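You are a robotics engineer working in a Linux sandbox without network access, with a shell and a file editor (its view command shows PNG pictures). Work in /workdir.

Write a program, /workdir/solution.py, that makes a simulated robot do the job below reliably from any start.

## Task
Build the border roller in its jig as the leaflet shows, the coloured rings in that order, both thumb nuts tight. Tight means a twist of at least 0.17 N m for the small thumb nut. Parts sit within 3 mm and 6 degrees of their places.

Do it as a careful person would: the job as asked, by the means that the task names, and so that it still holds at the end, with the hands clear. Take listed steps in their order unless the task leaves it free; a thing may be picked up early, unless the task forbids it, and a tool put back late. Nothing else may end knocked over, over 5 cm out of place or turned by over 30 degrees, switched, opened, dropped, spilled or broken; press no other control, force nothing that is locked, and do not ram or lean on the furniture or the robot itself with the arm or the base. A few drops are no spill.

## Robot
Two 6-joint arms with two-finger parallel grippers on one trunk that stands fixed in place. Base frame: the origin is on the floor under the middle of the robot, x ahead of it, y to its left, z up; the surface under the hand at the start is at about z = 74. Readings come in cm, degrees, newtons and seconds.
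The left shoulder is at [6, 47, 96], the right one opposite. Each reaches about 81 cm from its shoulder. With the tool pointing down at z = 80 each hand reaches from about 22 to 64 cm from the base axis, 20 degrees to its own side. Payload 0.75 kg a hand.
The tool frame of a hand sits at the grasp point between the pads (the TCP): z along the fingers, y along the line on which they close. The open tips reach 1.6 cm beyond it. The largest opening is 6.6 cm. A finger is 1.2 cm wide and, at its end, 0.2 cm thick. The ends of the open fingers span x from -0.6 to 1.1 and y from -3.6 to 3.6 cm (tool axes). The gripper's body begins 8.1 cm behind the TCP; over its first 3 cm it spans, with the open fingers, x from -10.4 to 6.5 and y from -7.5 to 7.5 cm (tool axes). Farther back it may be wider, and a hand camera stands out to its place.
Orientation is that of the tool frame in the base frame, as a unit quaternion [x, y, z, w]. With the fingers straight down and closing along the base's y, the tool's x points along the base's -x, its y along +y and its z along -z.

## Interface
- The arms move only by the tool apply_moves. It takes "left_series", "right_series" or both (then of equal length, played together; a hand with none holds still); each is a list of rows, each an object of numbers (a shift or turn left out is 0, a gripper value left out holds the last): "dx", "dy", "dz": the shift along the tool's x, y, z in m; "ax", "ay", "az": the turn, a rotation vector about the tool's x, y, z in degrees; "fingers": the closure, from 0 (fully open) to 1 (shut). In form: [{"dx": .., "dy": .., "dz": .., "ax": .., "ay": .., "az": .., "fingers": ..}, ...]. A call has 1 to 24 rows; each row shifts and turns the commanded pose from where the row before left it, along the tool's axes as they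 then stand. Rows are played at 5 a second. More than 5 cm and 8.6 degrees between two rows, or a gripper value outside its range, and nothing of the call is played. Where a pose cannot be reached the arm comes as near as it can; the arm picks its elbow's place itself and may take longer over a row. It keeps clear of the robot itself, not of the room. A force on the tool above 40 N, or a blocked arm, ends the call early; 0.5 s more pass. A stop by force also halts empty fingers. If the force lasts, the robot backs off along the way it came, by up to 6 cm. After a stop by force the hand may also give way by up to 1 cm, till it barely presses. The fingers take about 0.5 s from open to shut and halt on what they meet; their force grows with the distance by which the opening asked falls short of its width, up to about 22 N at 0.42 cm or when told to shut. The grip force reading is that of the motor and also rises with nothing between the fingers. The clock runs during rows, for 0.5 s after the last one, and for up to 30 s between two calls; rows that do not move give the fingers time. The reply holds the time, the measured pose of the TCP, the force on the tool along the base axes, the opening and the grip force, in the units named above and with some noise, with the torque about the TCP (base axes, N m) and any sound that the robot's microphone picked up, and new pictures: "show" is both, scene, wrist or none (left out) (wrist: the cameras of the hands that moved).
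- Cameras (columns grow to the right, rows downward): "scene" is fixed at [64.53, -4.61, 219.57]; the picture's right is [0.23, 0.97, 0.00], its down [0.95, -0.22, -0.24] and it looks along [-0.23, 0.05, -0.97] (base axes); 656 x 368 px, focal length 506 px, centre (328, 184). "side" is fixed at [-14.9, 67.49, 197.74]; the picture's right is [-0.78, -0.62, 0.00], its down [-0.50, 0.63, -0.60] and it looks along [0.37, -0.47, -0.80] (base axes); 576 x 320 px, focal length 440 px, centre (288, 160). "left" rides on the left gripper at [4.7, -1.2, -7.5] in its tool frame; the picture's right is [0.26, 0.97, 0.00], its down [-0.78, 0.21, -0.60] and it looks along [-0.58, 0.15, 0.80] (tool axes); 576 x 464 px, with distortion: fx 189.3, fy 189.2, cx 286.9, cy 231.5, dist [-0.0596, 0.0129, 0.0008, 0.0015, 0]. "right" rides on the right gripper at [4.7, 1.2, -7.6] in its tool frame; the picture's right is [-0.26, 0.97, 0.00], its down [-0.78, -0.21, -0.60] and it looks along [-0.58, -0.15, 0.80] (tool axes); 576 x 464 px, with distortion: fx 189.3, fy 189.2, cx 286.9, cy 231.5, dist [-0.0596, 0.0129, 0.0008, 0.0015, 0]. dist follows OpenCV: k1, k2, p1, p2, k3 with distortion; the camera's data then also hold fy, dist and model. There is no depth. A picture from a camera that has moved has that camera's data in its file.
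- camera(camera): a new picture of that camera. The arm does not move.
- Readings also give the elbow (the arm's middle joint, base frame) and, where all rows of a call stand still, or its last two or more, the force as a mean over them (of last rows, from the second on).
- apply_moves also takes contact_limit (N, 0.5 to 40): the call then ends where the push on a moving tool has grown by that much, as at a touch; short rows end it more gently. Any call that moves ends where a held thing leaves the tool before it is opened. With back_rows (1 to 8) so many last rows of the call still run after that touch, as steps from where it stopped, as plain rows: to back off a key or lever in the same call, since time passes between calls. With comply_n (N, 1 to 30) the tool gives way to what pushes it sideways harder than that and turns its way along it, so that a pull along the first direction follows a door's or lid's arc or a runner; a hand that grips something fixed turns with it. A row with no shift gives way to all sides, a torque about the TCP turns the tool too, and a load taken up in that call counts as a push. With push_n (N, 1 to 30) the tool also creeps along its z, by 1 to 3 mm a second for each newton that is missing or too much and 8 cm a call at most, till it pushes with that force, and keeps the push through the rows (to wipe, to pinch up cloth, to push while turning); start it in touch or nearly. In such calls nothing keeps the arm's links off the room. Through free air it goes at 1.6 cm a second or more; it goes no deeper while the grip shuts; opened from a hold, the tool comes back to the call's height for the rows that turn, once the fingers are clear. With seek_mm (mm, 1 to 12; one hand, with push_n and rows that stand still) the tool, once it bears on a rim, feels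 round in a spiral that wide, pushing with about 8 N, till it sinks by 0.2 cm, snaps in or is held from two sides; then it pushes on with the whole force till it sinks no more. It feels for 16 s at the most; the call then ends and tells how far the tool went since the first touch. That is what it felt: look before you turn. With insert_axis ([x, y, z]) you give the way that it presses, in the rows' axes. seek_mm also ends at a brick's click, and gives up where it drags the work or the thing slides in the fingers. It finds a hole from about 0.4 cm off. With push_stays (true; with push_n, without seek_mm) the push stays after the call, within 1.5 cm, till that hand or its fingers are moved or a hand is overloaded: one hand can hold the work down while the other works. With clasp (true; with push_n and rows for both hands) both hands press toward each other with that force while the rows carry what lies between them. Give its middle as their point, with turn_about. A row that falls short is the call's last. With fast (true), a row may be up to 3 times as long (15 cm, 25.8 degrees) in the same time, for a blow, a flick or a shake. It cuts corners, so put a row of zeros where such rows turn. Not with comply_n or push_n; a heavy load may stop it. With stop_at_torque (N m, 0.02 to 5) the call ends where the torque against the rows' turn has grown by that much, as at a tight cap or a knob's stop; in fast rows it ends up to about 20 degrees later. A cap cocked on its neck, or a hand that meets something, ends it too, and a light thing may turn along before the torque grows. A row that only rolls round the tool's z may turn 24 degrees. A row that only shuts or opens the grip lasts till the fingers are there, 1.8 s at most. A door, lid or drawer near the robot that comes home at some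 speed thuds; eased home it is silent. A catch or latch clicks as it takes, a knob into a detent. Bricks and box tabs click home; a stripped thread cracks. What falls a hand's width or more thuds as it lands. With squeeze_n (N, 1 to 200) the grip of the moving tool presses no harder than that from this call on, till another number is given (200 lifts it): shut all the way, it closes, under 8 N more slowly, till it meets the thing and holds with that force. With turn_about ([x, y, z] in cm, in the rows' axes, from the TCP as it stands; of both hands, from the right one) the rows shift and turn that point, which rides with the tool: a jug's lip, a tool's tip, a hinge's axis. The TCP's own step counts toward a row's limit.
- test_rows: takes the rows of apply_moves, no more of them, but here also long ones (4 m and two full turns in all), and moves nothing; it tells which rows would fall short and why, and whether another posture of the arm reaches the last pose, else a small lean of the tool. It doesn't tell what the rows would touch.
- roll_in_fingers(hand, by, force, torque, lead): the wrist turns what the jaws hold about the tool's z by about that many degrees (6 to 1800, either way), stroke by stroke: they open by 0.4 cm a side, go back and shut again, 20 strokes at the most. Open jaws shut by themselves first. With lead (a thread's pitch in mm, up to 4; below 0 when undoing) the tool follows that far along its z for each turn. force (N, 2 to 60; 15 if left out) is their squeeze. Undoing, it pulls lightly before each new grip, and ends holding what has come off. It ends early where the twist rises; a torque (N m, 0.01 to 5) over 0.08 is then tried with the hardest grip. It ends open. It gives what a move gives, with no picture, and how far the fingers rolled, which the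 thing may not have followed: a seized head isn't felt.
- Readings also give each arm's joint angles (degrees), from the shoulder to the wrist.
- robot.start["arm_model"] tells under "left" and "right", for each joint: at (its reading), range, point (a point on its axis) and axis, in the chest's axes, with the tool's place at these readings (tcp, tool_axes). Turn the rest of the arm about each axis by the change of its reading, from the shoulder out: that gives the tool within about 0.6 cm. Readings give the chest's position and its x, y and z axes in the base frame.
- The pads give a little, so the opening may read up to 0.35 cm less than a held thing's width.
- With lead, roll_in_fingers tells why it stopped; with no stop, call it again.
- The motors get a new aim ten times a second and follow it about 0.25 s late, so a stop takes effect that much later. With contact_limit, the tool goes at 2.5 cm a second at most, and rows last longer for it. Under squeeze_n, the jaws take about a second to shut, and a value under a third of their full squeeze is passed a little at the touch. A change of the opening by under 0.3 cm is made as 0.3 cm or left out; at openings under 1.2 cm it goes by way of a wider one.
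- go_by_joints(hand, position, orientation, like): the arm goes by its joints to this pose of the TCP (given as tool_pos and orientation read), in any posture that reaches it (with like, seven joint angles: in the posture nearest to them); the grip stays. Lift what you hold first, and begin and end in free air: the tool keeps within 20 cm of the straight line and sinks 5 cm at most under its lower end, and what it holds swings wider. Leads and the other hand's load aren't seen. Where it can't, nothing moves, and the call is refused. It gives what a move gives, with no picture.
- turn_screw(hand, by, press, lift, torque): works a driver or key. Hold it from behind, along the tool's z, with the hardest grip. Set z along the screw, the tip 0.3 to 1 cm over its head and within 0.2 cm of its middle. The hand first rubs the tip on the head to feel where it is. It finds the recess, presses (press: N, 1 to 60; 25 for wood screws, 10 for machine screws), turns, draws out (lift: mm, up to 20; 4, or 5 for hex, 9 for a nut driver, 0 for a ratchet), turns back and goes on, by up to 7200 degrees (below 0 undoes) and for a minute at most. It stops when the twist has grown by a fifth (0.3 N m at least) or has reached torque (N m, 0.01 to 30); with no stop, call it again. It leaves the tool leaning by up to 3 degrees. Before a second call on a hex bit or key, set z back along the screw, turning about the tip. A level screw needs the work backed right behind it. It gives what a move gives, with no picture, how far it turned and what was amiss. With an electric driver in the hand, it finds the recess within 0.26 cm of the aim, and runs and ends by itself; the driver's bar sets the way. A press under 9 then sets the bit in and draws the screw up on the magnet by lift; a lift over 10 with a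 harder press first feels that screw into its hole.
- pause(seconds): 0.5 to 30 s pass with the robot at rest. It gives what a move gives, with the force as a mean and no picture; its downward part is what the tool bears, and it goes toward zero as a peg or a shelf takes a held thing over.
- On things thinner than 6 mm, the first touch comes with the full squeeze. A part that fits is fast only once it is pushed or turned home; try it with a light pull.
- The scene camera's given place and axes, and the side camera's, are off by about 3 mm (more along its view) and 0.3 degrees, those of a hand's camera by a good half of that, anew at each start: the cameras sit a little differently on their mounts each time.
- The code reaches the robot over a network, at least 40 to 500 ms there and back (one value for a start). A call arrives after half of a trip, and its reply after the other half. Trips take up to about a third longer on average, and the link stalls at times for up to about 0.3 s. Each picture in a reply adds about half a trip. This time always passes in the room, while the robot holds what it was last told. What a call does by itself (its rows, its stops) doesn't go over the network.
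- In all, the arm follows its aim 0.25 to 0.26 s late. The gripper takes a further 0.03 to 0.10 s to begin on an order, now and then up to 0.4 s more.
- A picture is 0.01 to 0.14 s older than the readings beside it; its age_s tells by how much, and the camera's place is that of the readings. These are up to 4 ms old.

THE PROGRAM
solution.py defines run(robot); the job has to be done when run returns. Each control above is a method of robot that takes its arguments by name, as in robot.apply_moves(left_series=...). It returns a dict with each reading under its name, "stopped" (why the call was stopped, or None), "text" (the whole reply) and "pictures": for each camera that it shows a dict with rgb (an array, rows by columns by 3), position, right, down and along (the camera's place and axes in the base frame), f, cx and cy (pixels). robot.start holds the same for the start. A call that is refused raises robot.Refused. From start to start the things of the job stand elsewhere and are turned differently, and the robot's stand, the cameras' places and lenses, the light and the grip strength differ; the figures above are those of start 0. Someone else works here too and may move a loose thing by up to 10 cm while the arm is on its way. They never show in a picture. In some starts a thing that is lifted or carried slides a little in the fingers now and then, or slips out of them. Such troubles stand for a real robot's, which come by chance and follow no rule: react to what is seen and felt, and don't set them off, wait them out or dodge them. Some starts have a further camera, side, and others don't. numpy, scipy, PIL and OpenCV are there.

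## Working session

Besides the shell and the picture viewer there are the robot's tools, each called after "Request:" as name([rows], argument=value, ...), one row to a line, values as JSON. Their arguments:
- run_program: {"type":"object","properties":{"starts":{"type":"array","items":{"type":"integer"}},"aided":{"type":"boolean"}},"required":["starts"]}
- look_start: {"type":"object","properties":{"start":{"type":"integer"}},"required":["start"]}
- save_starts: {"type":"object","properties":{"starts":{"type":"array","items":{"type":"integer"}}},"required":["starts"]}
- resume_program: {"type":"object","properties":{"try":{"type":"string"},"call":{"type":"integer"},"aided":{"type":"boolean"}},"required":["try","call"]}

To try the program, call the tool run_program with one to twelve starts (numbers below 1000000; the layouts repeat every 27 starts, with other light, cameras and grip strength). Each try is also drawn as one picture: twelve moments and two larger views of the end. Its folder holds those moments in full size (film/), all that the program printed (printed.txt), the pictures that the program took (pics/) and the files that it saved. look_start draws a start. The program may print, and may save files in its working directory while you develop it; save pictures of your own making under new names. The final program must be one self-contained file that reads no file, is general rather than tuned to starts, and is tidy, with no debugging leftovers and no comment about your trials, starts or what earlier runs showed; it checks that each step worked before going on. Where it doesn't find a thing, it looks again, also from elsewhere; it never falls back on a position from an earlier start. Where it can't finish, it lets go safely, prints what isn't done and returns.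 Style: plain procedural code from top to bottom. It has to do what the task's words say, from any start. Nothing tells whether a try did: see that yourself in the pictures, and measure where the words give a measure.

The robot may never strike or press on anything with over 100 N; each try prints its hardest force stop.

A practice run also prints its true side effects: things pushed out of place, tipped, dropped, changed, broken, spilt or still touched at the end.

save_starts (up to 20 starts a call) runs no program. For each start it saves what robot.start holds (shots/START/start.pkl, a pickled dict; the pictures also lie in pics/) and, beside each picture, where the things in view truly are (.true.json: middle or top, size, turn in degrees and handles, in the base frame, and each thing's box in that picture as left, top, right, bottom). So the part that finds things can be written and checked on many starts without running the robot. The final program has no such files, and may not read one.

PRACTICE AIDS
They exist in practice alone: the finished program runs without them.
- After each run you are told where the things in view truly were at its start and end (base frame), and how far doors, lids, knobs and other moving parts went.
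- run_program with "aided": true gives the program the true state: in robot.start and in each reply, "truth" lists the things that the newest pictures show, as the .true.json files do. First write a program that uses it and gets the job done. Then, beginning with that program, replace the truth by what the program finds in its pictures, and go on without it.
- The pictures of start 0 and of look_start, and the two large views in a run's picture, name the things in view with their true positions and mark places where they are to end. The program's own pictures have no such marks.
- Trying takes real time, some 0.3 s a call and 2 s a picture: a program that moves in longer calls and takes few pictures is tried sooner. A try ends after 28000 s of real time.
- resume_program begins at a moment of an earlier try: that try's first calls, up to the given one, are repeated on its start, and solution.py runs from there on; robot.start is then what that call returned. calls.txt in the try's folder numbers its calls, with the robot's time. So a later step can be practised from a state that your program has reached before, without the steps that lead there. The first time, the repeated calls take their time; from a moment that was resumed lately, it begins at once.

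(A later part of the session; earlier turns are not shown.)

View /workdir/v/a.png

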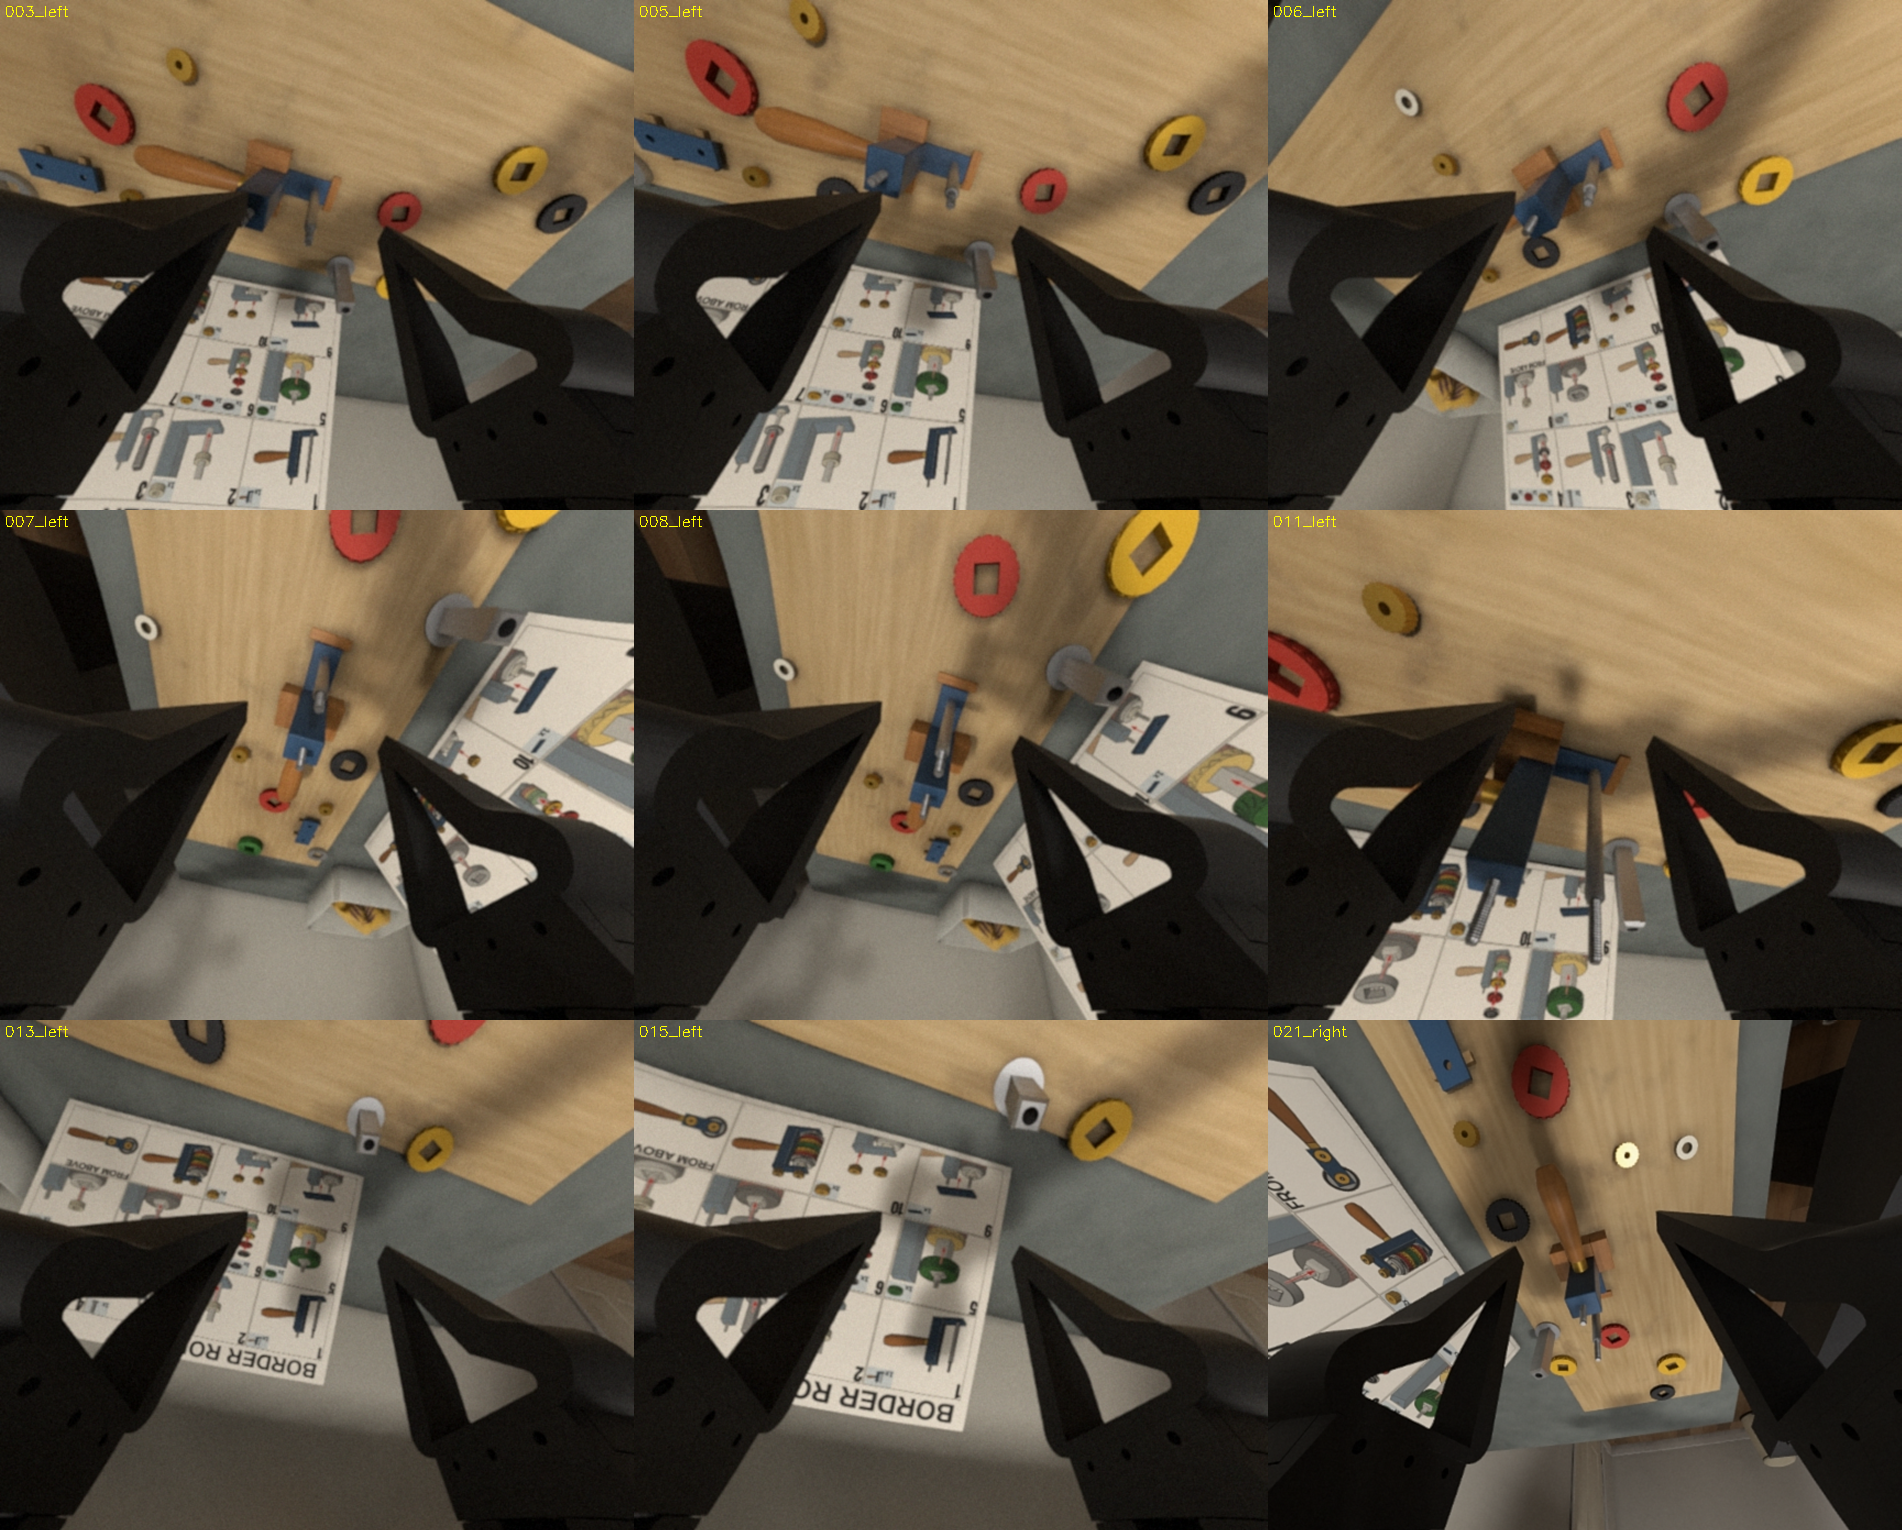

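```bash
cd /workdir; cat > kin0.py <<'EOF'
import numpy as np
from scipy.spatial.transform import Rotation as Rot

def rot(axis, deg):
    return Rot.from_rotvec(np.asarray(axis, float) * np.radians(deg)).as_matrix()

X, Y, Z = np.eye(3)
def fk(hand, q):
    s = 1 if hand == 'left' else -1
    R = rot(Z, -s * q[0]) @ rot(Y, q[1])
    p = np.array([6, 47 * s, 96.0]) + R @ [5.955, 0, 30]
    R = R @ rot(Y, q[2])
    p = p + R @ [0, 0, 30]
    R = R @ rot(Z, -s * q[3]) @ rot(Y, q[4]) @ rot(Z, -s * q[5])
    return p + R @ [0, 0, 19.99], R

def ik(hand, p, R):
    s = 1 if hand == 'left' else -1
    w = np.asarray(p) - 19.99 * R[:, 2] - [6, 47 * s, 96.0]
    a = np.degrees(np.arctan2(w[1], w[0]))
    h = np.hypot(w[0], w[1]); d = np.linalg.norm(w)
    L1 = np.hypot(5.955, 30); o = np.degrees(np.arctan2(5.955, 30))
    c = (d * d - L1 * L1 - 900) / (60 * L1)
    if c > 1: return None
    e = np.arccos(c)
    up = np.arctan2(h, w[2]) - np.arctan2(30 * np.sin(e), L1 + 30 * c)
    q2 = np.degrees(up) - o; q3 = np.degrees(e) + o
    M = (rot(Z, a) @ rot(Y, q2 + q3)).T @ R
    q5 = np.degrees(np.arccos(M[2, 2])); q4 = np.degrees(np.arctan2(M[1, 2], M[0, 2])); q6 = np.degrees(np.arctan2(M[2, 1], -M[2, 0]))
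    return np.array([-s * a, q2, q3, -s * q4, q5, -s * q6])
EOF
python3 -c "
from kin0 import *
import pickle
for s in range(0,27,4):
  d=pickle.load(open(f'shots/{s}/start.pkl','rb'))
  for h in ['left','right']:
    m=d['arm_model'][h]; q=np.delete(m['at'],2)
    p,R=fk(h,q)
    print(h,np.round(p-m['tcp']-[0,0,96],2),np.round(np.degrees(Rot.from_matrix(R@np.array(m['tool_axes'])).as_rotvec()),2),np.round(ik(h,d[h+'_tool_pos'],Rot.from_quat(d[h+'_orientation']).as_matrix())-q,2))
L=pickle.load(open('runs/004_start0/log.pkl','rb'))
for tag,h,p,qq,r in L:
    q=np.delete(r[h+'_joint angles'],2)
    qm=ik(h,r[h+'_tool_pos'],Rot.from_quat(r[h+'_orientation']).as_matrix())
    qc=ik(h,p,Rot.from_quat(qq).as_matrix())
    print(tag,np.round(qm-q,2),None if qc is None else np.round(qc-qm,2))
"
```

```text
left [-0.   -0.   -0.01] [-0.01  0.05 -0.04] [ 0.03 -0.01 -0.01 -0.08  0.    0.08]
right [-0.01  0.01 -0.01] [0.   0.05 0.05] [ 0.05 -0.03  0.04 -0.1  -0.06  0.03]
left [-0.01  0.   -0.01] [ 0.    0.05 -0.04] [ 0.05 -0.01  0.   -0.09 -0.04  0.09]
right [-0.   -0.   -0.02] [-0.    0.04  0.05] [ 0.04  0.04 -0.05 -0.08 -0.02  0.03]
left [-0.    0.   -0.01] [-0.    0.05 -0.05] [ 0.01 -0.03  0.06 -0.04 -0.04 -0.03]
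right [-0.    0.   -0.01] [0.   0.03 0.05] [-0.   -0.04  0.01  0.03 -0.03  0.02]
left [-0.01 -0.   -0.02] [ 0.    0.05 -0.05] [ 0.03 -0.03  0.01 -0.1   0.    0.05]
right [-0.01 -0.   -0.01] [0.   0.05 0.05] [ 0.    0.08 -0.13  0.01  0.12 -0.01]
left [-0.01 -0.   -0.02] [ 0.    0.04 -0.05] [-0.03 -0.06  0.04  0.03 -0.06 -0.04]
right [-0.01  0.   -0.02] [0.   0.03 0.04] [-0.05 -0.04  0.02  0.03 -0.05  0.01]
left [-0.01  0.   -0.01] [-0.01  0.05 -0.04] [ 0.03 -0.09  0.14 -0.05 -0.14  0.01]
right [-0.01 -0.   -0.02] [-0.    0.05  0.05] [ 0.03 -0.04 -0.02 -0.06 -0.01  0.09]
left [-0.01 -0.   -0.01] [ 0.01  0.05 -0.05] [ 0.04 -0.   -0.04 -0.14  0.01  0.09]
right [-0.01  0.   -0.02] [0.01 0.05 0.05] [-0.01 -0.02 -0.   -0.02 -0.01 -0.02]
 [ 0.01 -0.01 -0.07 -0.12 -0.01  0.12] [ 0.1  -0.24 -0.34 -0.08  0.07 -0.01]
a [-0.01  0.02 -0.01 -0.01  0.03  0.02] [ 0.04  0.49 -0.53 -0.09 -0.2  -0.2 ]
b [-0.01 -0.12  0.15 -0.04 -0.14  0.13] [ 0.03  0.04  1.11 -0.06 -0.73 -0.3 ]
c [ 0.03  0.04 -0.07 -0.02  0.02 -0.01] [ 0.18 -0.1   0.64 -0.08 -0.62 -0.28]
d [ 0.03 -0.07  0.03  0.12 -0.1   0.16] [ 0.17 -0.09  0.53 -0.32 -0.3  -0.25]
e [-0.02  0.05 -0.09  0.03  0.12  0.08] [ 0.13 -0.21  0.65 -0.23 -0.32 -0.27]
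f [-0.04  0.03  0.03  0.11 -0.    0.04] [-0.1  -1.46  0.39 -0.31 -0.1  -0.38]
g0 [ 0.07 -0.02 -0.   -0.09  0.02  0.07] [ 0.05 -1.21  0.23 -0.01  0.08  0.06]
g [-0.07 -0.01  0.03 -0.01  0.02 -0.01] [ 0.07  0.39  0.35 -0.09 -0.08  0.11]
h0 [ 0.04 -0.02  0.08 -0.07 -0.06  0.03] [-0.04 -0.63 -0.76 -0.03  0.49  0.07]
h [ 0.02 -0.03 -0.05  0.04  0.06  0.14] [ 0.19 -0.66  1.27 -0.82 -0.65  0.05]
i [ 0.04  0.02 -0.09 -0.07  0.06  0.15] [ 0.    1.51 -2.93 -0.47  1.22 -0.68]
j [ 0.04  0.19 -0.45 -0.07  0.14  0.12] None
k [ 0.04 -0.09  0.09 -0.05 -0.15  0.09] [ 19.04  10.27 -11.92  -0.65   1.51  19.19]
l [ 0.03 -0.42  0.93 -0.08 -0.51  0.07] None
m [ 0.03  0.06 -0.08 -0.    0.02  0.06] None
n [ 0.06  0.2  -0.32 -0.    0.24  0.02] None
o0 [-0.03 -0.12  0.15 -0.07 -0.09 -0.01] [  5.67  11.7  -18.07  -0.43   5.43   6.25]
o [-0.03 -0.    0.    0.04 -0.09  0.04] [  5.92  11.43 -16.61  -0.64   5.66   6.15]
```

```bash
cd /workdir; cat kin0.py > solution.py; cat >> solution.py <<'EOF'
import pickle
def run(robot):
    log = []
    h = 'left'
    S = {}
    def meas(r):
        return ik(h, r[h + '_tool_pos'], Rot.from_quat(r[h + '_orientation']).as_matrix())
    def goq(qs, tag='', still=1, **kw):
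        rows = []
        for q in qs:
            p, R = fk(h, q)
            p0, R0 = S['c']
            d = R0.T @ (p - p0) / 100
            a = np.degrees(Rot.from_matrix(R0.T @ R).as_rotvec())
            rows.append(dict(dx=d[0], dy=d[1], dz=d[2], ax=a[0], ay=a[1], az=a[2]))
            S['c'] = (p, R)
        r = robot.apply_moves(left_series=rows + [{'dx': 0.0}] * still, **kw)
        r.pop('pictures', None)
        log.append((tag, np.array(q), meas(r), r))
        return r
    R = rot(Z, -45) @ rot(Y, 150)
    p = np.array([48, 5, 95.0])
    print(robot.test_rows(left_series=[dict(dx=0.0)])['text'])
    print(robot.test_rows(left_series=[dict(dx=-0.5)])['text'])
    robot.apply_moves(right_series=[dict(dy=-0.04)] * 4)
    r = robot.go_by_joints(hand=h, position=list(p), orientation=list(Rot.from_matrix(R).as_quat()))
    print(r['text'])
    S['c'] = (p, R)
    q0 = ik(h, p, R)
    print(q0, meas(r))
    for j in range(6):
        e = np.eye(6)[j]
        for v in [0.5, 1.0, 1.5, 2.0, 2.2, 2.4, 2.0, 1.5, 1.0, 0.5, 0, -0.5, -1, -1.2, -1.4, -1, -0.5, 0]:
            goq([q0 + e * v], f'j{j}')
    for k in range(3):
        r = robot.pause(seconds=2)
        print(np.round(meas(r) - q0, 2))
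    pickle.dump((q0, log), open('log.pkl', 'wb'))
EOF
```

```text
(no output)
```

Request:
run_program(starts=[0])

```text
start 0: the program ran to its end; ended at 131 s after 115 calls; force stops 0; side effects: none; picture: runs/005_start0/film.png
truly, at the start (base frame, cm): white bush middle [25.6, 6.1, 75.3], turned 26.0 degrees; square core middle [54.8, 15.2, 79.1], turned -169.0 degrees; black bar ring middle [37.7, 40.0, 75.3], turned -55.0 degrees; red dot ring middle [43.1, -15.4, 75.4], turned 57.0 degrees; yellow diamond ring middle [35.1, 30.1, 75.4], turned -162.0 degrees; green leaf ring middle [40.4, -31.3, 75.7], turned -88.0 degrees; yellow diamond ring middle [55.3, 24.4, 75.4], turned 161.0 degrees; red dot ring middle [44.1, 19.2, 75.4], turned 109.0 degrees; black bar ring middle [52.2, -4.3, 75.3], turned -5.0 degrees; end disc middle [55.1, -29.5, 75.3], turned -5.0 degrees; white bush middle [30.4, -6.0, 75.3], turned 118.0 degrees; blue side plate middle [50.5, -21.5, 76.0], turned -90.0 degrees; small thumb nut middle [36.7, -7.1, 75.6], turned 26.0 degrees; small thumb nut middle [51.9, -14.0, 75.6], turned -4.0 degrees; blue roller frame middle [44.5, 0.4, 81.4], turned -90.0 degrees; roller work board middle [41.0, 4.0, 76.0], turned -90.0 degrees
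truly, at the end (base frame, cm): white bush middle [25.6, 6.1, 75.3], turned 26.0 degrees; square core middle [54.8, 15.2, 79.1], turned -169.0 degrees; black bar ring middle [37.7, 40.0, 75.3], turned -55.0 degrees; red dot ring middle [43.1, -15.4, 75.4], turned 57.0 degrees; yellow diamond ring middle [35.1, 30.1, 75.4], turned -162.0 degrees; green leaf ring middle [40.4, -31.3, 75.7], turned -88.0 degrees; yellow diamond ring middle [55.3, 24.4, 75.4], turned 161.0 degrees; red dot ring middle [44.1, 19.2, 75.4], turned 109.0 degrees; black bar ring middle [52.2, -4.3, 75.3], turned -5.0 degrees; end disc middle [55.1, -29.5, 75.3], turned -5.0 degrees; white bush middle [30.4, -6.0, 75.3], turned 118.0 degrees; blue side plate middle [50.5, -21.5, 76.0], turned -90.0 degrees; small thumb nut middle [36.7, -7.1, 75.6], turned 26.0 degrees; small thumb nut middle [51.9, -14.0, 75.6], turned -4.0 degrees; blue roller frame middle [44.5, 0.4, 81.4], turned -90.0 degrees; roller work board middle [41.0, 4.0, 76.0], turned -90.0 degrees
every row is in reach
left hand would fall short: row 1 (row 1: the arm is stretched; short by 37.8 cm and 0.0 degrees; no clear posture reaches the last pose from here)
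clock: 3.6
left_tool_pos: [47.75, 5.11, 94.4]
left_orientation: [0.372, 0.894, -0.096, 0.232]
left_force: [-0.6, 1.0, 1.8]
left_wrist_torque: [0.12, 0.04, 0.01]
left_width: 6.59
left_gripper_force: 0.0
left_joint angles: [45.1, 30.4, 0.0, 73.1, -0.1, 47.5, 0.0]
left_elbow: [20.32, 32.59, 118.9]
right_tool_pos: [32.17, -30.8, 104.67]
right_orientation: [-0.002, 1.0, -0.004, -0.01]
right_force: [4.0, 2.6, 1.9]
right_wrist_torque: [-0.09, 0.1, 0.0]
right_width: 6.59
right_gripper_force: 0.2
right_joint angles: [31.7, -8.9, 0.0, 102.6, 0.2, 87.5, 31.4]
right_elbow: [7.1, -46.29, 126.61]
chest position: [0.01, -0.01, 96.01]
chest axes: [[1.0, 0.0, 0.0], [0.0, 1.0, 0.0], [0.0, 0.0, 1.0]]
[4.50000000e+01 3.00011589e+01 7.28861119e+01 8.74697956e-16
 4.71127291e+01 4.74182512e-16] [ 4.51006034e+01  3.02710667e+01  7.32936744e+01 -1.89002157e-02
  4.73624819e+01 -7.53100969e-02]
[ 0.02  0.85  0.43  0.01  0.31 -0.5 ]
[ 0.02  0.88  0.37  0.01  0.35 -0.5 ]
[ 0.01  0.89  0.34  0.02  0.38 -0.51]
```

```bash
cd /workdir; D=$(ls -d runs/*/ | tail -1); head -c 1500 $D/printed.txt; python3 -c "
from kin0 import *
import pickle
np.set_printoptions(linewidth=200,suppress=True,precision=2)
q0,L=pickle.load(open('$D/log.pkl','rb'))
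for j in range(6):
    l=[x for x in L if x[0]==f'j{j}']
    print(j,'cmd ',np.array([x[1][j]-q0[j] for x in l]))
    print(j,'meas',np.array([x[2][j]-q0[j] for x in l]))
    print('  others',l[0][2]-q0,l[-1][2]-q0)
"
```

```text
every row is in reach
left hand would fall short: row 1 (row 1: the arm is stretched; short by 37.8 cm and 0.0 degrees; no clear posture reaches the last pose from here)
clock: 3.6
left_tool_pos: [47.75, 5.11, 94.4]
left_orientation: [0.372, 0.894, -0.096, 0.232]
left_force: [-0.6, 1.0, 1.8]
left_wrist_torque: [0.12, 0.04, 0.01]
left_width: 6.59
left_gripper_force: 0.0
left_joint angles: [45.1, 30.4, 0.0, 73.1, -0.1, 47.5, 0.0]
left_elbow: [20.32, 32.59, 118.9]
right_tool_pos: [32.17, -30.8, 104.67]
right_orientation: [-0.002, 1.0, -0.004, -0.01]
right_force: [4.0, 2.6, 1.9]
right_wrist_torque: [-0.09, 0.1, 0.0]
right_width: 6.59
right_gripper_force: 0.2
right_joint angles: [31.7, -8.9, 0.0, 102.6, 0.2, 87.5, 31.4]
right_elbow: [7.1, -46.29, 126.61]
chest position: [0.01, -0.01, 96.01]
chest axes: [[1.0, 0.0, 0.0], [0.0, 1.0, 0.0], [0.0, 0.0, 1.0]]
[4.50000000e+01 3.00011589e+01 7.28861119e+01 8.74697956e-16
 4.71127291e+01 4.74182512e-16] [ 4.51006034e+01  3.02710667e+01  7.32936744e+01 -1.89002157e-02
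  4.73624819e+01 -7.53100969e-02]
[ 0.02  0.85  0.43  0.01  0.31 -0.5 ]
[ 0.02  0.88  0.37  0.01  0.35 -0.5 ]
[ 0.01  0.89  0.34  0.02  0.38 -0.51]
0 cmd  [ 0.5  1.   1.5  2.   2.2  2.4  2.   1.5  1.   0.5  0.  -0.5 -1.  -1.2 -1.4 -1.  -0.5  0. ]
0 meas [ 0.35  1.    1.38  2.09  2.06  2.33  2.34  1.68  1.03  0.74  0.06 -0.3  -0.95 -0.97 -1.25 -1.12 -0.66 -0.15]
  others [ 0.35  0.52  0.22 -0.08  0.28  0.05] [-0.15  0.82  0.23 -0.01  0.15  0.09]
1 cmd  [ 0.5  1.   1.5  2.   2.2  2.4  2.   1.5  1.   0.5  0.  -0.5 -1.  -1.2 -1.4 -1.  -0.5  0. ]
1 meas [0.82 1.52 1.69 2.28 2.51 2.85 2.97 3.01 3.01 2.75 2.33 1.54 1.1  1.12 0.81 0.78 0.72 0.8 ]
  others [-0.15  0.82  0.39 -0.02 -0.01  0.1 ] [-0.05  0.8   0.08  0.16  0.23 -0.21]
2 cmd  [ 0.5  1.   1.5  2.   2.2  2.4  2.   1.5  1.   0.5  0.  -0.5 -1.  -1.2 -1.4 -1.  -0.5  0. ]
2 meas [ 0.42  0.98  1.48  2.09  2.44  2.68  2.48  2.18  1.87  1.53  1.09  0.58 -0.19 -0.38 -0.48 -0.61 -0.14  0.34]
  others [-0.04  0.8   0.42  0.09  0.08 -0.22] [-0.01  0.79  0.34 -0.12 -0.17 -0.03]
3 cmd  [ 0.5  1.   1.5  2.   2.2  2.4  2.   1.5  1.   0.5  0.  -0.5 -1.  -1.2 -1.4 -1.  -0.5  0. ]
3 meas [ 0.42  0.91  1.18  1.78  1.78  1.73  1.73  1.7   1.43  0.8  -0.36 -0.36 -0.61 -0.73 -1.1  -0.97 -0.75 -0.59]
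  others [-0.02  0.85  0.27  0.42  0.03 -0.15] [ 0.    0.89  0.52 -0.59 -0.04  0.26]
4 cmd  [ 0.5  1.   1.5  2.   2.2  2.4  2.   1.5  1.   0.5  0.  -0.5 -1.  -1.2 -1.4 -1.  -0.5  0. ]
4 meas [ 0.11  0.56  1.47  1.78  2.15  2.38  1.94  1.77  1.09  0.92 -0.18 -0.42 -0.91 -0.92 -1.1  -1.28 -0.42 -0.29]
  others [-0.02  0.9   0.51  0.11  0.11  0.05] [ 0.02  0.83  0.64 -0.04 -0.29  0.02]
5 cmd  [ 0.5  1.   1.5  2.   2.2  2.4  2.   1.5  1.   0.5  0.  -0.5 -1.  -1.2 -1.4 -1.  -0.5  0. ]
5 meas [ 0.38  0.69  1.02  1.92  1.88  2.22  2.27  1.51  1.22  0.85  0.51 -0.6  -0.82 -1.1  -1.12 -1.12 -0.56 -0.49]
  others [ 0.03  0.8   0.74 -0.03 -0.4   0.38] [ 0.03  0.85  0.48  0.01  0.27 -0.49]
```

```bash
cd /workdir; cat >> kin0.py <<'EOF'

def elbow(hand, q):
    s = 1 if hand == 'left' else -1
    return np.array([6, 47 * s, 96.0]) + rot(Z, -s * q[0]) @ rot(Y, q[1]) @ [5.955, 0, 30]

def joints(hand, r):
    q0 = np.delete(np.array(r[hand + '_joint angles'], float), 2)
    Rm = Rot.from_quat(r[hand + '_orientation']).as_matrix()
    def res(q):
        p, R = fk(hand, q)
        return np.concatenate([(q - q0) / 0.035, (p - r[hand + '_tool_pos']) / 0.007, (elbow(hand, q) - r[hand + '_elbow']) / 0.012,
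                               np.degrees(Rot.from_matrix(R @ Rm.T).as_rotvec()) / 0.07])
    r0 = res(q0)
    J = np.stack([(res(q0 + 0.01 * e) - r0) / 0.01 for e in np.eye(6)], 1)
    return q0 - np.linalg.lstsq(J, r0, rcond=None)[0]
EOF
cat kin0.py > solution.py; cat >> solution.py <<'EOF'
import pickle
def run(robot):
    log = []
    h = 'left'
    S = {}
    def goq(qs, tag='', still=0, **kw):
        rows = []
        for q in qs:
            p, R = fk(h, q)
            p0, R0 = S['c']
            d = R0.T @ (p - p0) / 100
            a = np.degrees(Rot.from_matrix(R0.T @ R).as_rotvec())
            rows.append(dict(dx=d[0], dy=d[1], dz=d[2], ax=a[0], ay=a[1], az=a[2]))
            S['c'] = (p, R)
        r = robot.apply_moves(left_series=rows + [{'dx': 0.0}] * still, **kw)
        r.pop('pictures', None)
        log.append((tag, np.array(q), joints(h, r), r))
        return r
    R = rot(Z, -45) @ rot(Y, 150)
    p = np.array([48, 5, 95.0])
    robot.apply_moves(right_series=[dict(dy=-0.04)] * 4)
    r = robot.go_by_joints(hand=h, position=list(p), orientation=list(Rot.from_matrix(R).as_quat()))
    S['c'] = (p, R)
    q0 = ik(h, p, R)
    w = np.array([1, 3, 2, 2, 2, 2.0])
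    for v in list(np.arange(1, 17) * 0.05) + list(np.arange(15, -9, -1) * 0.05):
        goq([q0 + w * v], 'fine', still=1)
    v = -0.4
    for v1 in [0.4, 0.8, 1.2, 1.6, 1.2, 0.8, 0.4, 0, -0.4, -0.8]:
        goq([q0 + w * (v + (v1 - v) * k / 8) for k in range(1, 9)], 'slow', still=1)
        v = v1
    for v1 in [0.4, 0.8, 1.2, 1.6, 1.2, 0.8, 0.4, 0, -0.4, -0.8]:
        goq([q0 + w * v1], 'quick', still=2)
    for k in range(6):
        goq([q0 + w * v1], 'rest', still=4)
    pickle.dump((q0, log), open('log.pkl', 'wb'))
EOF
```

```text
(no output)
```

Request:
run_program(starts=[1])

```text
start 1: the program crashed; ended at 71 s after 53 calls; force stops 0; side effects: none; picture: runs/006_start1/film.png
truly, at the start (base frame, cm): white bush middle [32.6, -9.3, 75.3], turned 51.0 degrees; square core middle [60.7, 11.0, 79.1], turned 47.0 degrees; black bar ring middle [46.0, 32.1, 75.3], turned -117.0 degrees; red dot ring middle [48.5, -25.0, 75.4], turned -32.0 degrees; yellow diamond ring middle [29.7, 20.0, 75.3], turned 112.0 degrees; green leaf ring middle [55.4, -35.4, 75.7], turned -126.0 degrees; yellow diamond ring middle [55.1, 23.1, 75.4], turned 74.0 degrees; red dot ring middle [43.3, 11.0, 75.4], turned -146.0 degrees; black bar ring middle [40.1, -15.5, 75.3], turned 87.0 degrees; end disc middle [39.5, -37.0, 75.3], turned -30.0 degrees; white bush middle [36.9, 0.2, 75.3], turned 25.0 degrees; blue side plate middle [55.5, -26.5, 76.0], turned -90.0 degrees; small thumb nut middle [60.1, -5.0, 75.6], turned -38.0 degrees; small thumb nut middle [63.8, -10.0, 74.7], turned -129.0 degrees; blue roller frame middle [49.5, -4.6, 81.4], turned -90.0 degrees; roller work board middle [46.0, -1.0, 76.0], turned -90.0 degrees
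truly, at the end (base frame, cm): white bush middle [32.6, -9.3, 75.3], turned 51.0 degrees; square core middle [60.7, 11.0, 79.1], turned 47.0 degrees; black bar ring middle [46.0, 32.1, 75.3], turned -117.0 degrees; red dot ring middle [48.5, -25.0, 75.4], turned -32.0 degrees; yellow diamond ring middle [29.7, 20.0, 75.3], turned 112.0 degrees; green leaf ring middle [55.4, -35.4, 75.7], turned -126.0 degrees; yellow diamond ring middle [55.1, 23.1, 75.4], turned 74.0 degrees; red dot ring middle [43.3, 11.0, 75.4], turned -146.0 degrees; black bar ring middle [40.1, -15.5, 75.3], turned 87.0 degrees; end disc middle [39.5, -37.0, 75.3], turned -30.0 degrees; white bush middle [36.9, 0.2, 75.3], turned 25.0 degrees; blue side plate middle [55.5, -26.5, 76.0], turned -90.0 degrees; small thumb nut middle [60.1, -5.0, 75.6], turned -38.0 degrees; small thumb nut middle [63.8, -10.0, 74.7], turned -129.0 degrees; blue roller frame middle [49.5, -4.6, 81.4], turned -90.0 degrees; roller work board middle [46.0, -1.0, 76.0], turned -90.0 degrees
Traceback (most recent call last):
  File "solution.py", line 78, in run
    goq([q0 + w * v1], 'quick', still=2)
    ~~~^^^^^^^^^^^^^^^^^^^^^^^^^^^^^^^^^
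  File "solution.py", line 60, in goq
    r = robot.apply_moves(left_series=rows + [{'dx': 0.0}] * still, **kw)
Refused: row 1 steps farther than a row can; nothing moved
```

```bash
cd /workdir; D=$(ls -d runs/*/ | tail -1); python3 -c "
from kin0 import *
import pickle
np.set_printoptions(linewidth=200,suppress=True,precision=2)
q0,L=pickle.load(open('$D/log.pkl','rb'))
for x in L: print(x[0][:2],'%.2f'%(x[1][0]-q0[0]),x[2]-q0,x[2]-x[1])
"
```

```text
Traceback (most recent call last):
  File "<string>", line 5, in <module>
    q0,L=pickle.load(open('runs/006_start1//log.pkl','rb'))
                     ~~~~^^^^^^^^^^^^^^^^^^^^^^^^^^^^^^^^^
FileNotFoundError: [Errno 2] No such file or directory: 'runs/006_start1//log.pkl'
```

```bash
cd /workdir; sed -i "s/for v1 in \[0.4, 0.8, 1.2, 1.6, 1.2, 0.8, 0.4, 0, -0.4, -0.8\]:\n        goq(\[q0 + w \* v1\]/X/" solution.py; python3 - <<'EOF'
s=open('/workdir/solution.py').read()
s=s.replace("""    for v1 in [0.4, 0.8, 1.2, 1.6, 1.2, 0.8, 0.4, 0, -0.4, -0.8]:
        goq([q0 + w * v1], 'quick'""","""    for v1 in [-0.4, 0, 0.4, 0.8, 1.2, 0.8, 0.4, 0, -0.4, -0.8]:
        goq([q0 + w * v1], 'quick'""").replace("for v1 in [0.4, 0.8, 1.2, 1.6, 1.2, 0.8, 0.4, 0, -0.4, -0.8]:","for v1 in [0, 0.4, 0.8, 1.2, 0.8, 0.4, 0, -0.4, -0.8]:")
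open('/workdir/solution.py','w').write(s)
import json,numpy as np
for s in range(27):
    t=json.load(open(f'/workdir/shots/{s}/pics/000_scene.true.json'))['things']
    b=[x for x in t if 'board' in x['name']][0]['centre']
    print(s,[(x['name'][:9],round(x['centre'][0]-b[0],1),round(x['centre'][1]-b[1],1),x['foot_top_z'][0],x['tilt']) for x in t if 'board' not in x['name'] and 'frame' not in x['name'] and 'plate' not in x['name'] and (x['tilt']>0 or abs(x['foot_top_z'][0]-74.9)>0.05)])
    P=[(x['name'],np.array(x['centre'][:2]),x['size'][0]/2) for x in t if 'board' not in x['name'] and 'frame' not in x['name']]
    print('    min gap',sorted((round(float(np.linalg.norm(a[1]-c[1])-a[2]-c[2]),1),a[0],c[0]) for i,a in enumerate(P) for c in P[:i])[:2])
EOF
```

```text
0 []
    min gap [(2.6, 'small thumb nut', 'blue side plate'), (3.0, 'blue side plate', 'red dot ring')]
1 [('yellow di', -16.3, 21.0, 73.7, 18), ('small thu', 17.8, -9.0, 74.0, 0)]
    min gap [(0.6, 'blue side plate', 'red dot ring'), (2.4, 'blue side plate', 'green leaf ring')]
2 [('red dot r', 17.1, -14.6, 74.0, 14)]
    min gap [(3.1, 'red dot ring', 'square core'), (4.0, 'small thumb nut', 'white bush')]
3 [('white bus', -17.5, -15.4, 74.0, 0)]
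    min gap [(3.3, 'yellow diamond ring', 'square core'), (3.4, 'small thumb nut', 'small thumb nut')]
4 [('white bus', -16.4, 25.1, 73.8, 44)]
    min gap [(2.8, 'yellow diamond ring', 'white bush'), (3.4, 'blue side plate', 'end disc')]
5 [('white bus', -17.9, -3.0, 74.0, 0)]
    min gap [(3.6, 'yellow diamond ring', 'black bar ring'), (4.2, 'white bush', 'black bar ring')]
6 []
    min gap [(2.3, 'small thumb nut', 'blue side plate'), (2.7, 'blue side plate', 'red dot ring')]
7 [('white bus', -17.7, -1.1, 74.0, 0)]
    min gap [(4.3, 'red dot ring', 'white bush'), (4.8, 'black bar ring', 'red dot ring')]
8 [('white bus', -17.2, -4.6, 74.0, 0)]
    min gap [(4.5, 'white bush', 'black bar ring'), (4.9, 'small thumb nut', 'white bush')]
9 [('white bus', -18.0, -11.9, 74.0, 0), ('yellow di', -16.3, 18.9, 73.8, 18)]
    min gap [(2.2, 'blue side plate', 'end disc'), (3.7, 'end disc', 'black bar ring')]
10 [('yellow di', 17.2, 20.5, 74.0, 13)]
    min gap [(1.0, 'blue side plate', 'white bush'), (2.7, 'red dot ring', 'square core')]
11 [('white bus', -17.8, 7.9, 74.0, 0)]
    min gap [(0.1, 'blue side plate', 'end disc'), (2.3, 'small thumb nut', 'small thumb nut')]
12 [('white bus', -17.9, 29.6, 74.0, 0), ('yellow di', 16.7, 22.6, 74.0, 15)]
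    min gap [(2.0, 'blue side plate', 'end disc'), (2.6, 'small thumb nut', 'white bush')]
13 [('white bus', -18.0, -10.7, 74.0, 0), ('small thu', 18.4, -18.8, 74.0, 0)]
    min gap [(0.6, 'blue side plate', 'end disc'), (3.1, 'end disc', 'green leaf ring')]
14 [('small thu', 18.0, -8.5, 74.0, 0)]
    min gap [(1.5, 'blue side plate', 'green leaf ring'), (2.5, 'yellow diamond ring', 'square core')]
15 [('end disc', 17.2, -31.9, 73.9, 15), ('small thu', 17.9, -12.4, 74.0, 0)]
    min gap [(3.2, 'yellow diamond ring', 'black bar ring'), (3.6, 'small thumb nut', 'blue side plate')]
16 [('white bus', -17.8, 7.6, 74.0, 0)]
    min gap [(2.5, 'end disc', 'green leaf ring'), (3.4, 'small thumb nut', 'square core')]
17 [('white bus', -17.5, 2.1, 74.0, 0), ('end disc', 17.3, -31.4, 73.8, 15), ('small thu', 17.4, -10.6, 74.0, 0)]
    min gap [(3.8, 'blue side plate', 'end disc'), (4.1, 'small thumb nut', 'blue side plate')]
18 []
    min gap [(2.6, 'blue side plate', 'end disc'), (3.0, 'yellow diamond ring', 'black bar ring')]
19 [('white bus', -17.8, 10.4, 74.0, 0), ('red dot r', 16.4, -13.0, 73.9, 17)]
    min gap [(4.2, 'white bush', 'black bar ring'), (5.8, 'small thumb nut', 'white bush')]
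20 [('white bus', -17.5, 14.5, 74.0, 0), ('yellow di', 16.8, 22.2, 73.9, 15)]
    min gap [(3.9, 'black bar ring', 'red dot ring'), (3.9, 'white bush', 'red dot ring')]
21 []
    min gap [(3.3, 'yellow diamond ring', 'black bar ring'), (4.1, 'blue side plate', 'white bush')]
22 []
    min gap [(3.5, 'small thumb nut', 'blue side plate'), (3.6, 'white bush', 'black bar ring')]
23 [('green lea', 17.7, -30.5, 73.8, 12)]
    min gap [(2.5, 'small thumb nut', 'red dot ring'), (2.7, 'black bar ring', 'red dot ring')]
24 []
    min gap [(4.4, 'blue side plate', 'black bar ring'), (5.0, 'red dot ring', 'square core')]
25 [('yellow di', 17.3, 26.2, 74.0, 13)]
    min gap [(3.9, 'small thumb nut', 'white bush'), (4.8, 'small thumb nut', 'square core')]
26 [('red dot r', 16.3, -5.1, 73.7, 18)]
    min gap [(3.2, 'small thumb nut', 'black bar ring'), (3.6, 'red dot ring', 'square core')]
```

Request:
run_program(starts=[1])

```text
start 1: the program ran to its end; ended at 91 s after 67 calls; force stops 0; side effects: none; picture: runs/007_start1/film.png
truly, at the start (base frame, cm): white bush middle [32.6, -9.3, 75.3], turned 51.0 degrees; square core middle [60.7, 11.0, 79.1], turned 47.0 degrees; black bar ring middle [46.0, 32.1, 75.3], turned -117.0 degrees; red dot ring middle [48.5, -25.0, 75.4], turned -32.0 degrees; yellow diamond ring middle [29.7, 20.0, 75.3], turned 112.0 degrees; green leaf ring middle [55.4, -35.4, 75.7], turned -126.0 degrees; yellow diamond ring middle [55.1, 23.1, 75.4], turned 74.0 degrees; red dot ring middle [43.3, 11.0, 75.4], turned -146.0 degrees; black bar ring middle [40.1, -15.5, 75.3], turned 87.0 degrees; end disc middle [39.5, -37.0, 75.3], turned -30.0 degrees; white bush middle [36.9, 0.2, 75.3], turned 25.0 degrees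; blue side plate middle [55.5, -26.5, 76.0], turned -90.0 degrees; small thumb nut middle [60.1, -5.0, 75.6], turned -38.0 degrees; small thumb nut middle [63.8, -10.0, 74.7], turned -129.0 degrees; blue roller frame middle [49.5, -4.6, 81.4], turned -90.0 degrees; roller work board middle [46.0, -1.0, 76.0], turned -90.0 degrees
truly, at the end (base frame, cm): white bush middle [32.6, -9.3, 75.3], turned 51.0 degrees; square core middle [60.7, 11.0, 79.1], turned 47.0 degrees; black bar ring middle [46.0, 32.1, 75.3], turned -117.0 degrees; red dot ring middle [48.5, -25.0, 75.4], turned -32.0 degrees; yellow diamond ring middle [29.7, 20.0, 75.3], turned 112.0 degrees; green leaf ring middle [55.4, -35.4, 75.7], turned -126.0 degrees; yellow diamond ring middle [55.1, 23.1, 75.4], turned 74.0 degrees; red dot ring middle [43.3, 11.0, 75.4], turned -146.0 degrees; black bar ring middle [40.1, -15.5, 75.3], turned 87.0 degrees; end disc middle [39.5, -37.0, 75.3], turned -30.0 degrees; white bush middle [36.9, 0.2, 75.3], turned 25.0 degrees; blue side plate middle [55.5, -26.5, 76.0], turned -90.0 degrees; small thumb nut middle [60.1, -5.0, 75.6], turned -38.0 degrees; small thumb nut middle [63.8, -10.0, 74.7], turned -129.0 degrees; blue roller frame middle [49.5, -4.6, 81.4], turned -90.0 degrees; roller work board middle [46.0, -1.0, 76.0], turned -90.0 degrees
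```

```bash
cd /workdir; D=$(ls -d runs/*/ | tail -1); python3 -c "
from kin0 import *
import pickle
np.set_printoptions(linewidth=200,suppress=True,precision=2)
q0,L=pickle.load(open('$D/log.pkl','rb'))
for x in L: print(x[0][:2],'%.2f'%(x[1][0]-q0[0]),' '.join('%.2f'%v for v in x[2]-q0),'|',' '.join('%.2f'%v for v in x[2]-x[1]))
"
```

```text
fi 0.05 0.09 0.53 0.12 0.00 0.38 0.19 | 0.04 0.38 0.02 -0.10 0.28 0.09
fi 0.10 0.13 0.77 0.24 0.11 0.31 0.20 | 0.03 0.47 0.04 -0.09 0.11 -0.00
fi 0.15 0.10 0.83 0.59 0.23 0.30 0.21 | -0.05 0.38 0.29 -0.07 -0.00 -0.09
fi 0.20 0.13 1.00 0.67 0.20 0.35 0.20 | -0.07 0.40 0.27 -0.20 -0.05 -0.20
fi 0.25 0.18 1.34 0.66 0.21 0.39 0.32 | -0.07 0.59 0.16 -0.29 -0.11 -0.18
fi 0.30 0.19 1.51 0.74 0.80 0.81 0.30 | -0.11 0.61 0.14 0.20 0.21 -0.30
fi 0.35 0.20 1.67 0.67 0.81 1.01 0.31 | -0.15 0.62 -0.03 0.11 0.31 -0.39
fi 0.40 0.27 1.76 0.83 0.82 0.88 0.51 | -0.13 0.56 0.03 0.02 0.08 -0.29
fi 0.45 0.34 1.85 1.05 0.80 0.91 0.59 | -0.11 0.50 0.15 -0.10 0.01 -0.31
fi 0.50 0.36 1.88 1.19 0.79 0.91 0.60 | -0.14 0.38 0.19 -0.21 -0.09 -0.40
fi 0.55 0.44 2.00 1.27 0.95 0.90 1.12 | -0.11 0.35 0.17 -0.15 -0.20 0.02
fi 0.60 0.64 2.21 1.31 0.83 1.25 1.41 | 0.04 0.41 0.11 -0.37 0.05 0.21
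fi 0.65 0.66 2.27 1.58 0.80 1.21 1.42 | 0.01 0.32 0.28 -0.50 -0.09 0.12
fi 0.70 0.64 2.49 1.62 1.41 1.30 1.41 | -0.06 0.39 0.22 0.01 -0.10 0.01
fi 0.75 0.64 2.50 1.72 1.41 1.28 1.41 | -0.11 0.25 0.22 -0.09 -0.22 -0.09
fi 0.80 0.71 2.83 1.72 1.44 1.60 1.61 | -0.09 0.43 0.12 -0.16 0.00 0.01
fi 0.75 0.70 2.87 1.72 1.44 1.77 1.62 | -0.05 0.62 0.22 -0.06 0.27 0.12
fi 0.70 0.69 2.88 1.71 1.41 1.65 1.59 | -0.01 0.78 0.31 0.01 0.25 0.19
fi 0.65 0.69 2.87 1.71 1.42 1.66 1.61 | 0.04 0.92 0.41 0.12 0.36 0.31
fi 0.60 0.69 2.88 1.71 1.11 1.16 1.09 | 0.09 1.08 0.51 -0.09 -0.04 -0.11
fi 0.55 0.68 2.87 1.70 1.11 1.16 1.09 | 0.13 1.22 0.60 0.01 0.06 -0.01
fi 0.50 0.68 2.88 1.64 0.91 1.27 1.10 | 0.18 1.38 0.64 -0.09 0.27 0.10
fi 0.45 0.65 2.85 1.64 0.91 1.01 1.02 | 0.20 1.50 0.74 0.01 0.11 0.12
fi 0.40 0.57 2.87 1.61 0.89 0.95 0.90 | 0.17 1.67 0.81 0.09 0.15 0.10
fi 0.35 0.45 2.83 1.18 0.88 1.14 0.71 | 0.10 1.78 0.48 0.18 0.44 0.01
fi 0.30 0.42 2.78 1.18 0.32 1.09 0.70 | 0.12 1.88 0.58 -0.28 0.49 0.10
fi 0.25 0.42 2.75 1.14 0.32 0.90 0.70 | 0.17 2.00 0.64 -0.18 0.40 0.20
fi 0.20 0.31 2.71 1.11 0.40 0.69 0.51 | 0.11 2.11 0.71 -0.00 0.29 0.11
fi 0.15 0.28 2.41 0.99 0.22 0.61 0.40 | 0.13 1.96 0.69 -0.08 0.31 0.10
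fi 0.10 0.20 2.38 0.90 0.32 0.59 0.21 | 0.10 2.08 0.70 0.12 0.39 0.01
fi 0.05 0.19 2.34 0.85 0.01 0.56 0.21 | 0.14 2.19 0.75 -0.09 0.46 0.11
fi 0.00 0.18 2.00 0.80 -0.11 0.00 0.21 | 0.18 2.00 0.80 -0.11 0.00 0.21
fi -0.05 0.19 1.97 0.46 -0.11 0.22 0.21 | 0.24 2.12 0.56 -0.01 0.32 0.31
fi -0.10 0.06 1.94 0.44 -0.38 0.11 -0.09 | 0.16 2.24 0.64 -0.18 0.31 0.11
fi -0.15 0.01 1.90 0.26 -0.29 0.11 -0.19 | 0.16 2.35 0.56 0.01 0.41 0.11
fi -0.20 -0.02 1.47 0.24 -0.39 -0.46 -0.27 | 0.18 2.07 0.64 0.01 -0.06 0.13
fi -0.25 -0.10 1.42 0.22 -0.37 -0.31 -0.39 | 0.15 2.17 0.72 0.13 0.19 0.11
fi -0.30 -0.13 1.37 0.10 -0.68 -0.28 -0.39 | 0.17 2.27 0.70 -0.08 0.32 0.21
fi -0.35 -0.10 1.28 -0.22 -0.91 -0.23 -0.39 | 0.25 2.33 0.48 -0.21 0.47 0.31
fi -0.40 -0.22 0.74 -0.29 -0.90 -0.85 -0.69 | 0.18 1.94 0.51 -0.10 -0.05 0.11
sl 0.00 -0.03 0.65 0.25 -0.25 0.01 -0.29 | -0.03 0.65 0.25 -0.25 0.01 -0.29
sl 0.40 0.19 1.45 1.41 0.82 0.48 0.52 | -0.21 0.25 0.61 0.02 -0.32 -0.28
sl 0.80 0.67 2.93 1.93 1.44 1.69 1.72 | -0.13 0.53 0.33 -0.16 0.09 0.12
sl 1.20 0.93 4.02 2.41 2.51 2.71 2.10 | -0.27 0.42 0.01 0.11 0.31 -0.30
sl 0.80 0.97 4.00 2.28 1.39 2.08 2.00 | 0.17 1.60 0.68 -0.21 0.48 0.40
sl 0.40 0.51 3.55 1.20 0.69 1.29 1.10 | 0.11 2.35 0.40 -0.11 0.49 0.30
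sl 0.00 0.21 2.19 0.73 -0.00 0.37 0.21 | 0.21 2.19 0.73 -0.00 0.37 0.21
sl -0.40 -0.22 1.10 -0.17 -0.50 -0.50 -0.88 | 0.18 2.30 0.63 0.30 0.30 -0.08
sl -0.80 -0.70 -0.23 -0.68 -1.57 -1.21 -1.58 | 0.10 2.17 0.92 0.03 0.39 0.02
qu -0.40 -0.50 -0.25 -0.71 -0.91 -0.90 -0.88 | -0.10 0.95 0.09 -0.11 -0.10 -0.08
qu 0.00 0.02 0.54 0.01 -0.19 -0.30 0.20 | 0.02 0.54 0.01 -0.19 -0.30 0.20
qu 0.40 0.29 1.97 0.34 0.68 1.09 0.82 | -0.11 0.77 -0.46 -0.12 0.29 0.02
qu 0.80 0.86 3.01 1.37 1.31 1.64 1.89 | 0.06 0.61 -0.23 -0.29 0.04 0.29
qu 1.20 1.27 4.11 2.22 2.20 2.38 2.72 | 0.07 0.51 -0.18 -0.20 -0.02 0.32
qu 0.80 1.07 4.16 1.61 1.39 2.48 2.31 | 0.27 1.76 0.01 -0.21 0.88 0.71
qu 0.40 0.55 3.36 1.45 0.92 1.17 0.82 | 0.15 2.16 0.65 0.12 0.37 0.02
qu 0.00 0.22 2.18 0.29 0.21 0.46 0.21 | 0.22 2.18 0.29 0.21 0.46 0.21
qu -0.40 -0.21 1.03 -0.33 -0.68 -0.62 -0.69 | 0.19 2.23 0.47 0.12 0.18 0.11
qu -0.80 -0.72 0.17 -1.64 -1.29 -0.80 -1.62 | 0.08 2.57 -0.04 0.31 0.80 -0.02
re -0.80 -0.74 0.09 -1.67 -1.28 -0.81 -1.61 | 0.06 2.49 -0.07 0.32 0.79 -0.01
re -0.80 -0.70 0.05 -1.72 -1.33 -0.86 -1.60 | 0.10 2.45 -0.12 0.27 0.74 0.00
re -0.80 -0.68 0.01 -1.78 -1.39 -0.82 -1.58 | 0.12 2.41 -0.18 0.21 0.78 0.02
re -0.80 -0.70 -0.02 -1.81 -1.41 -0.92 -1.59 | 0.10 2.38 -0.21 0.19 0.68 0.01
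re -0.80 -0.72 -0.09 -1.81 -1.42 -0.87 -1.59 | 0.08 2.31 -0.21 0.18 0.73 0.01
re -0.80 -0.71 -0.14 -1.81 -1.37 -0.91 -1.60 | 0.09 2.26 -0.21 0.23 0.69 -0.00
```

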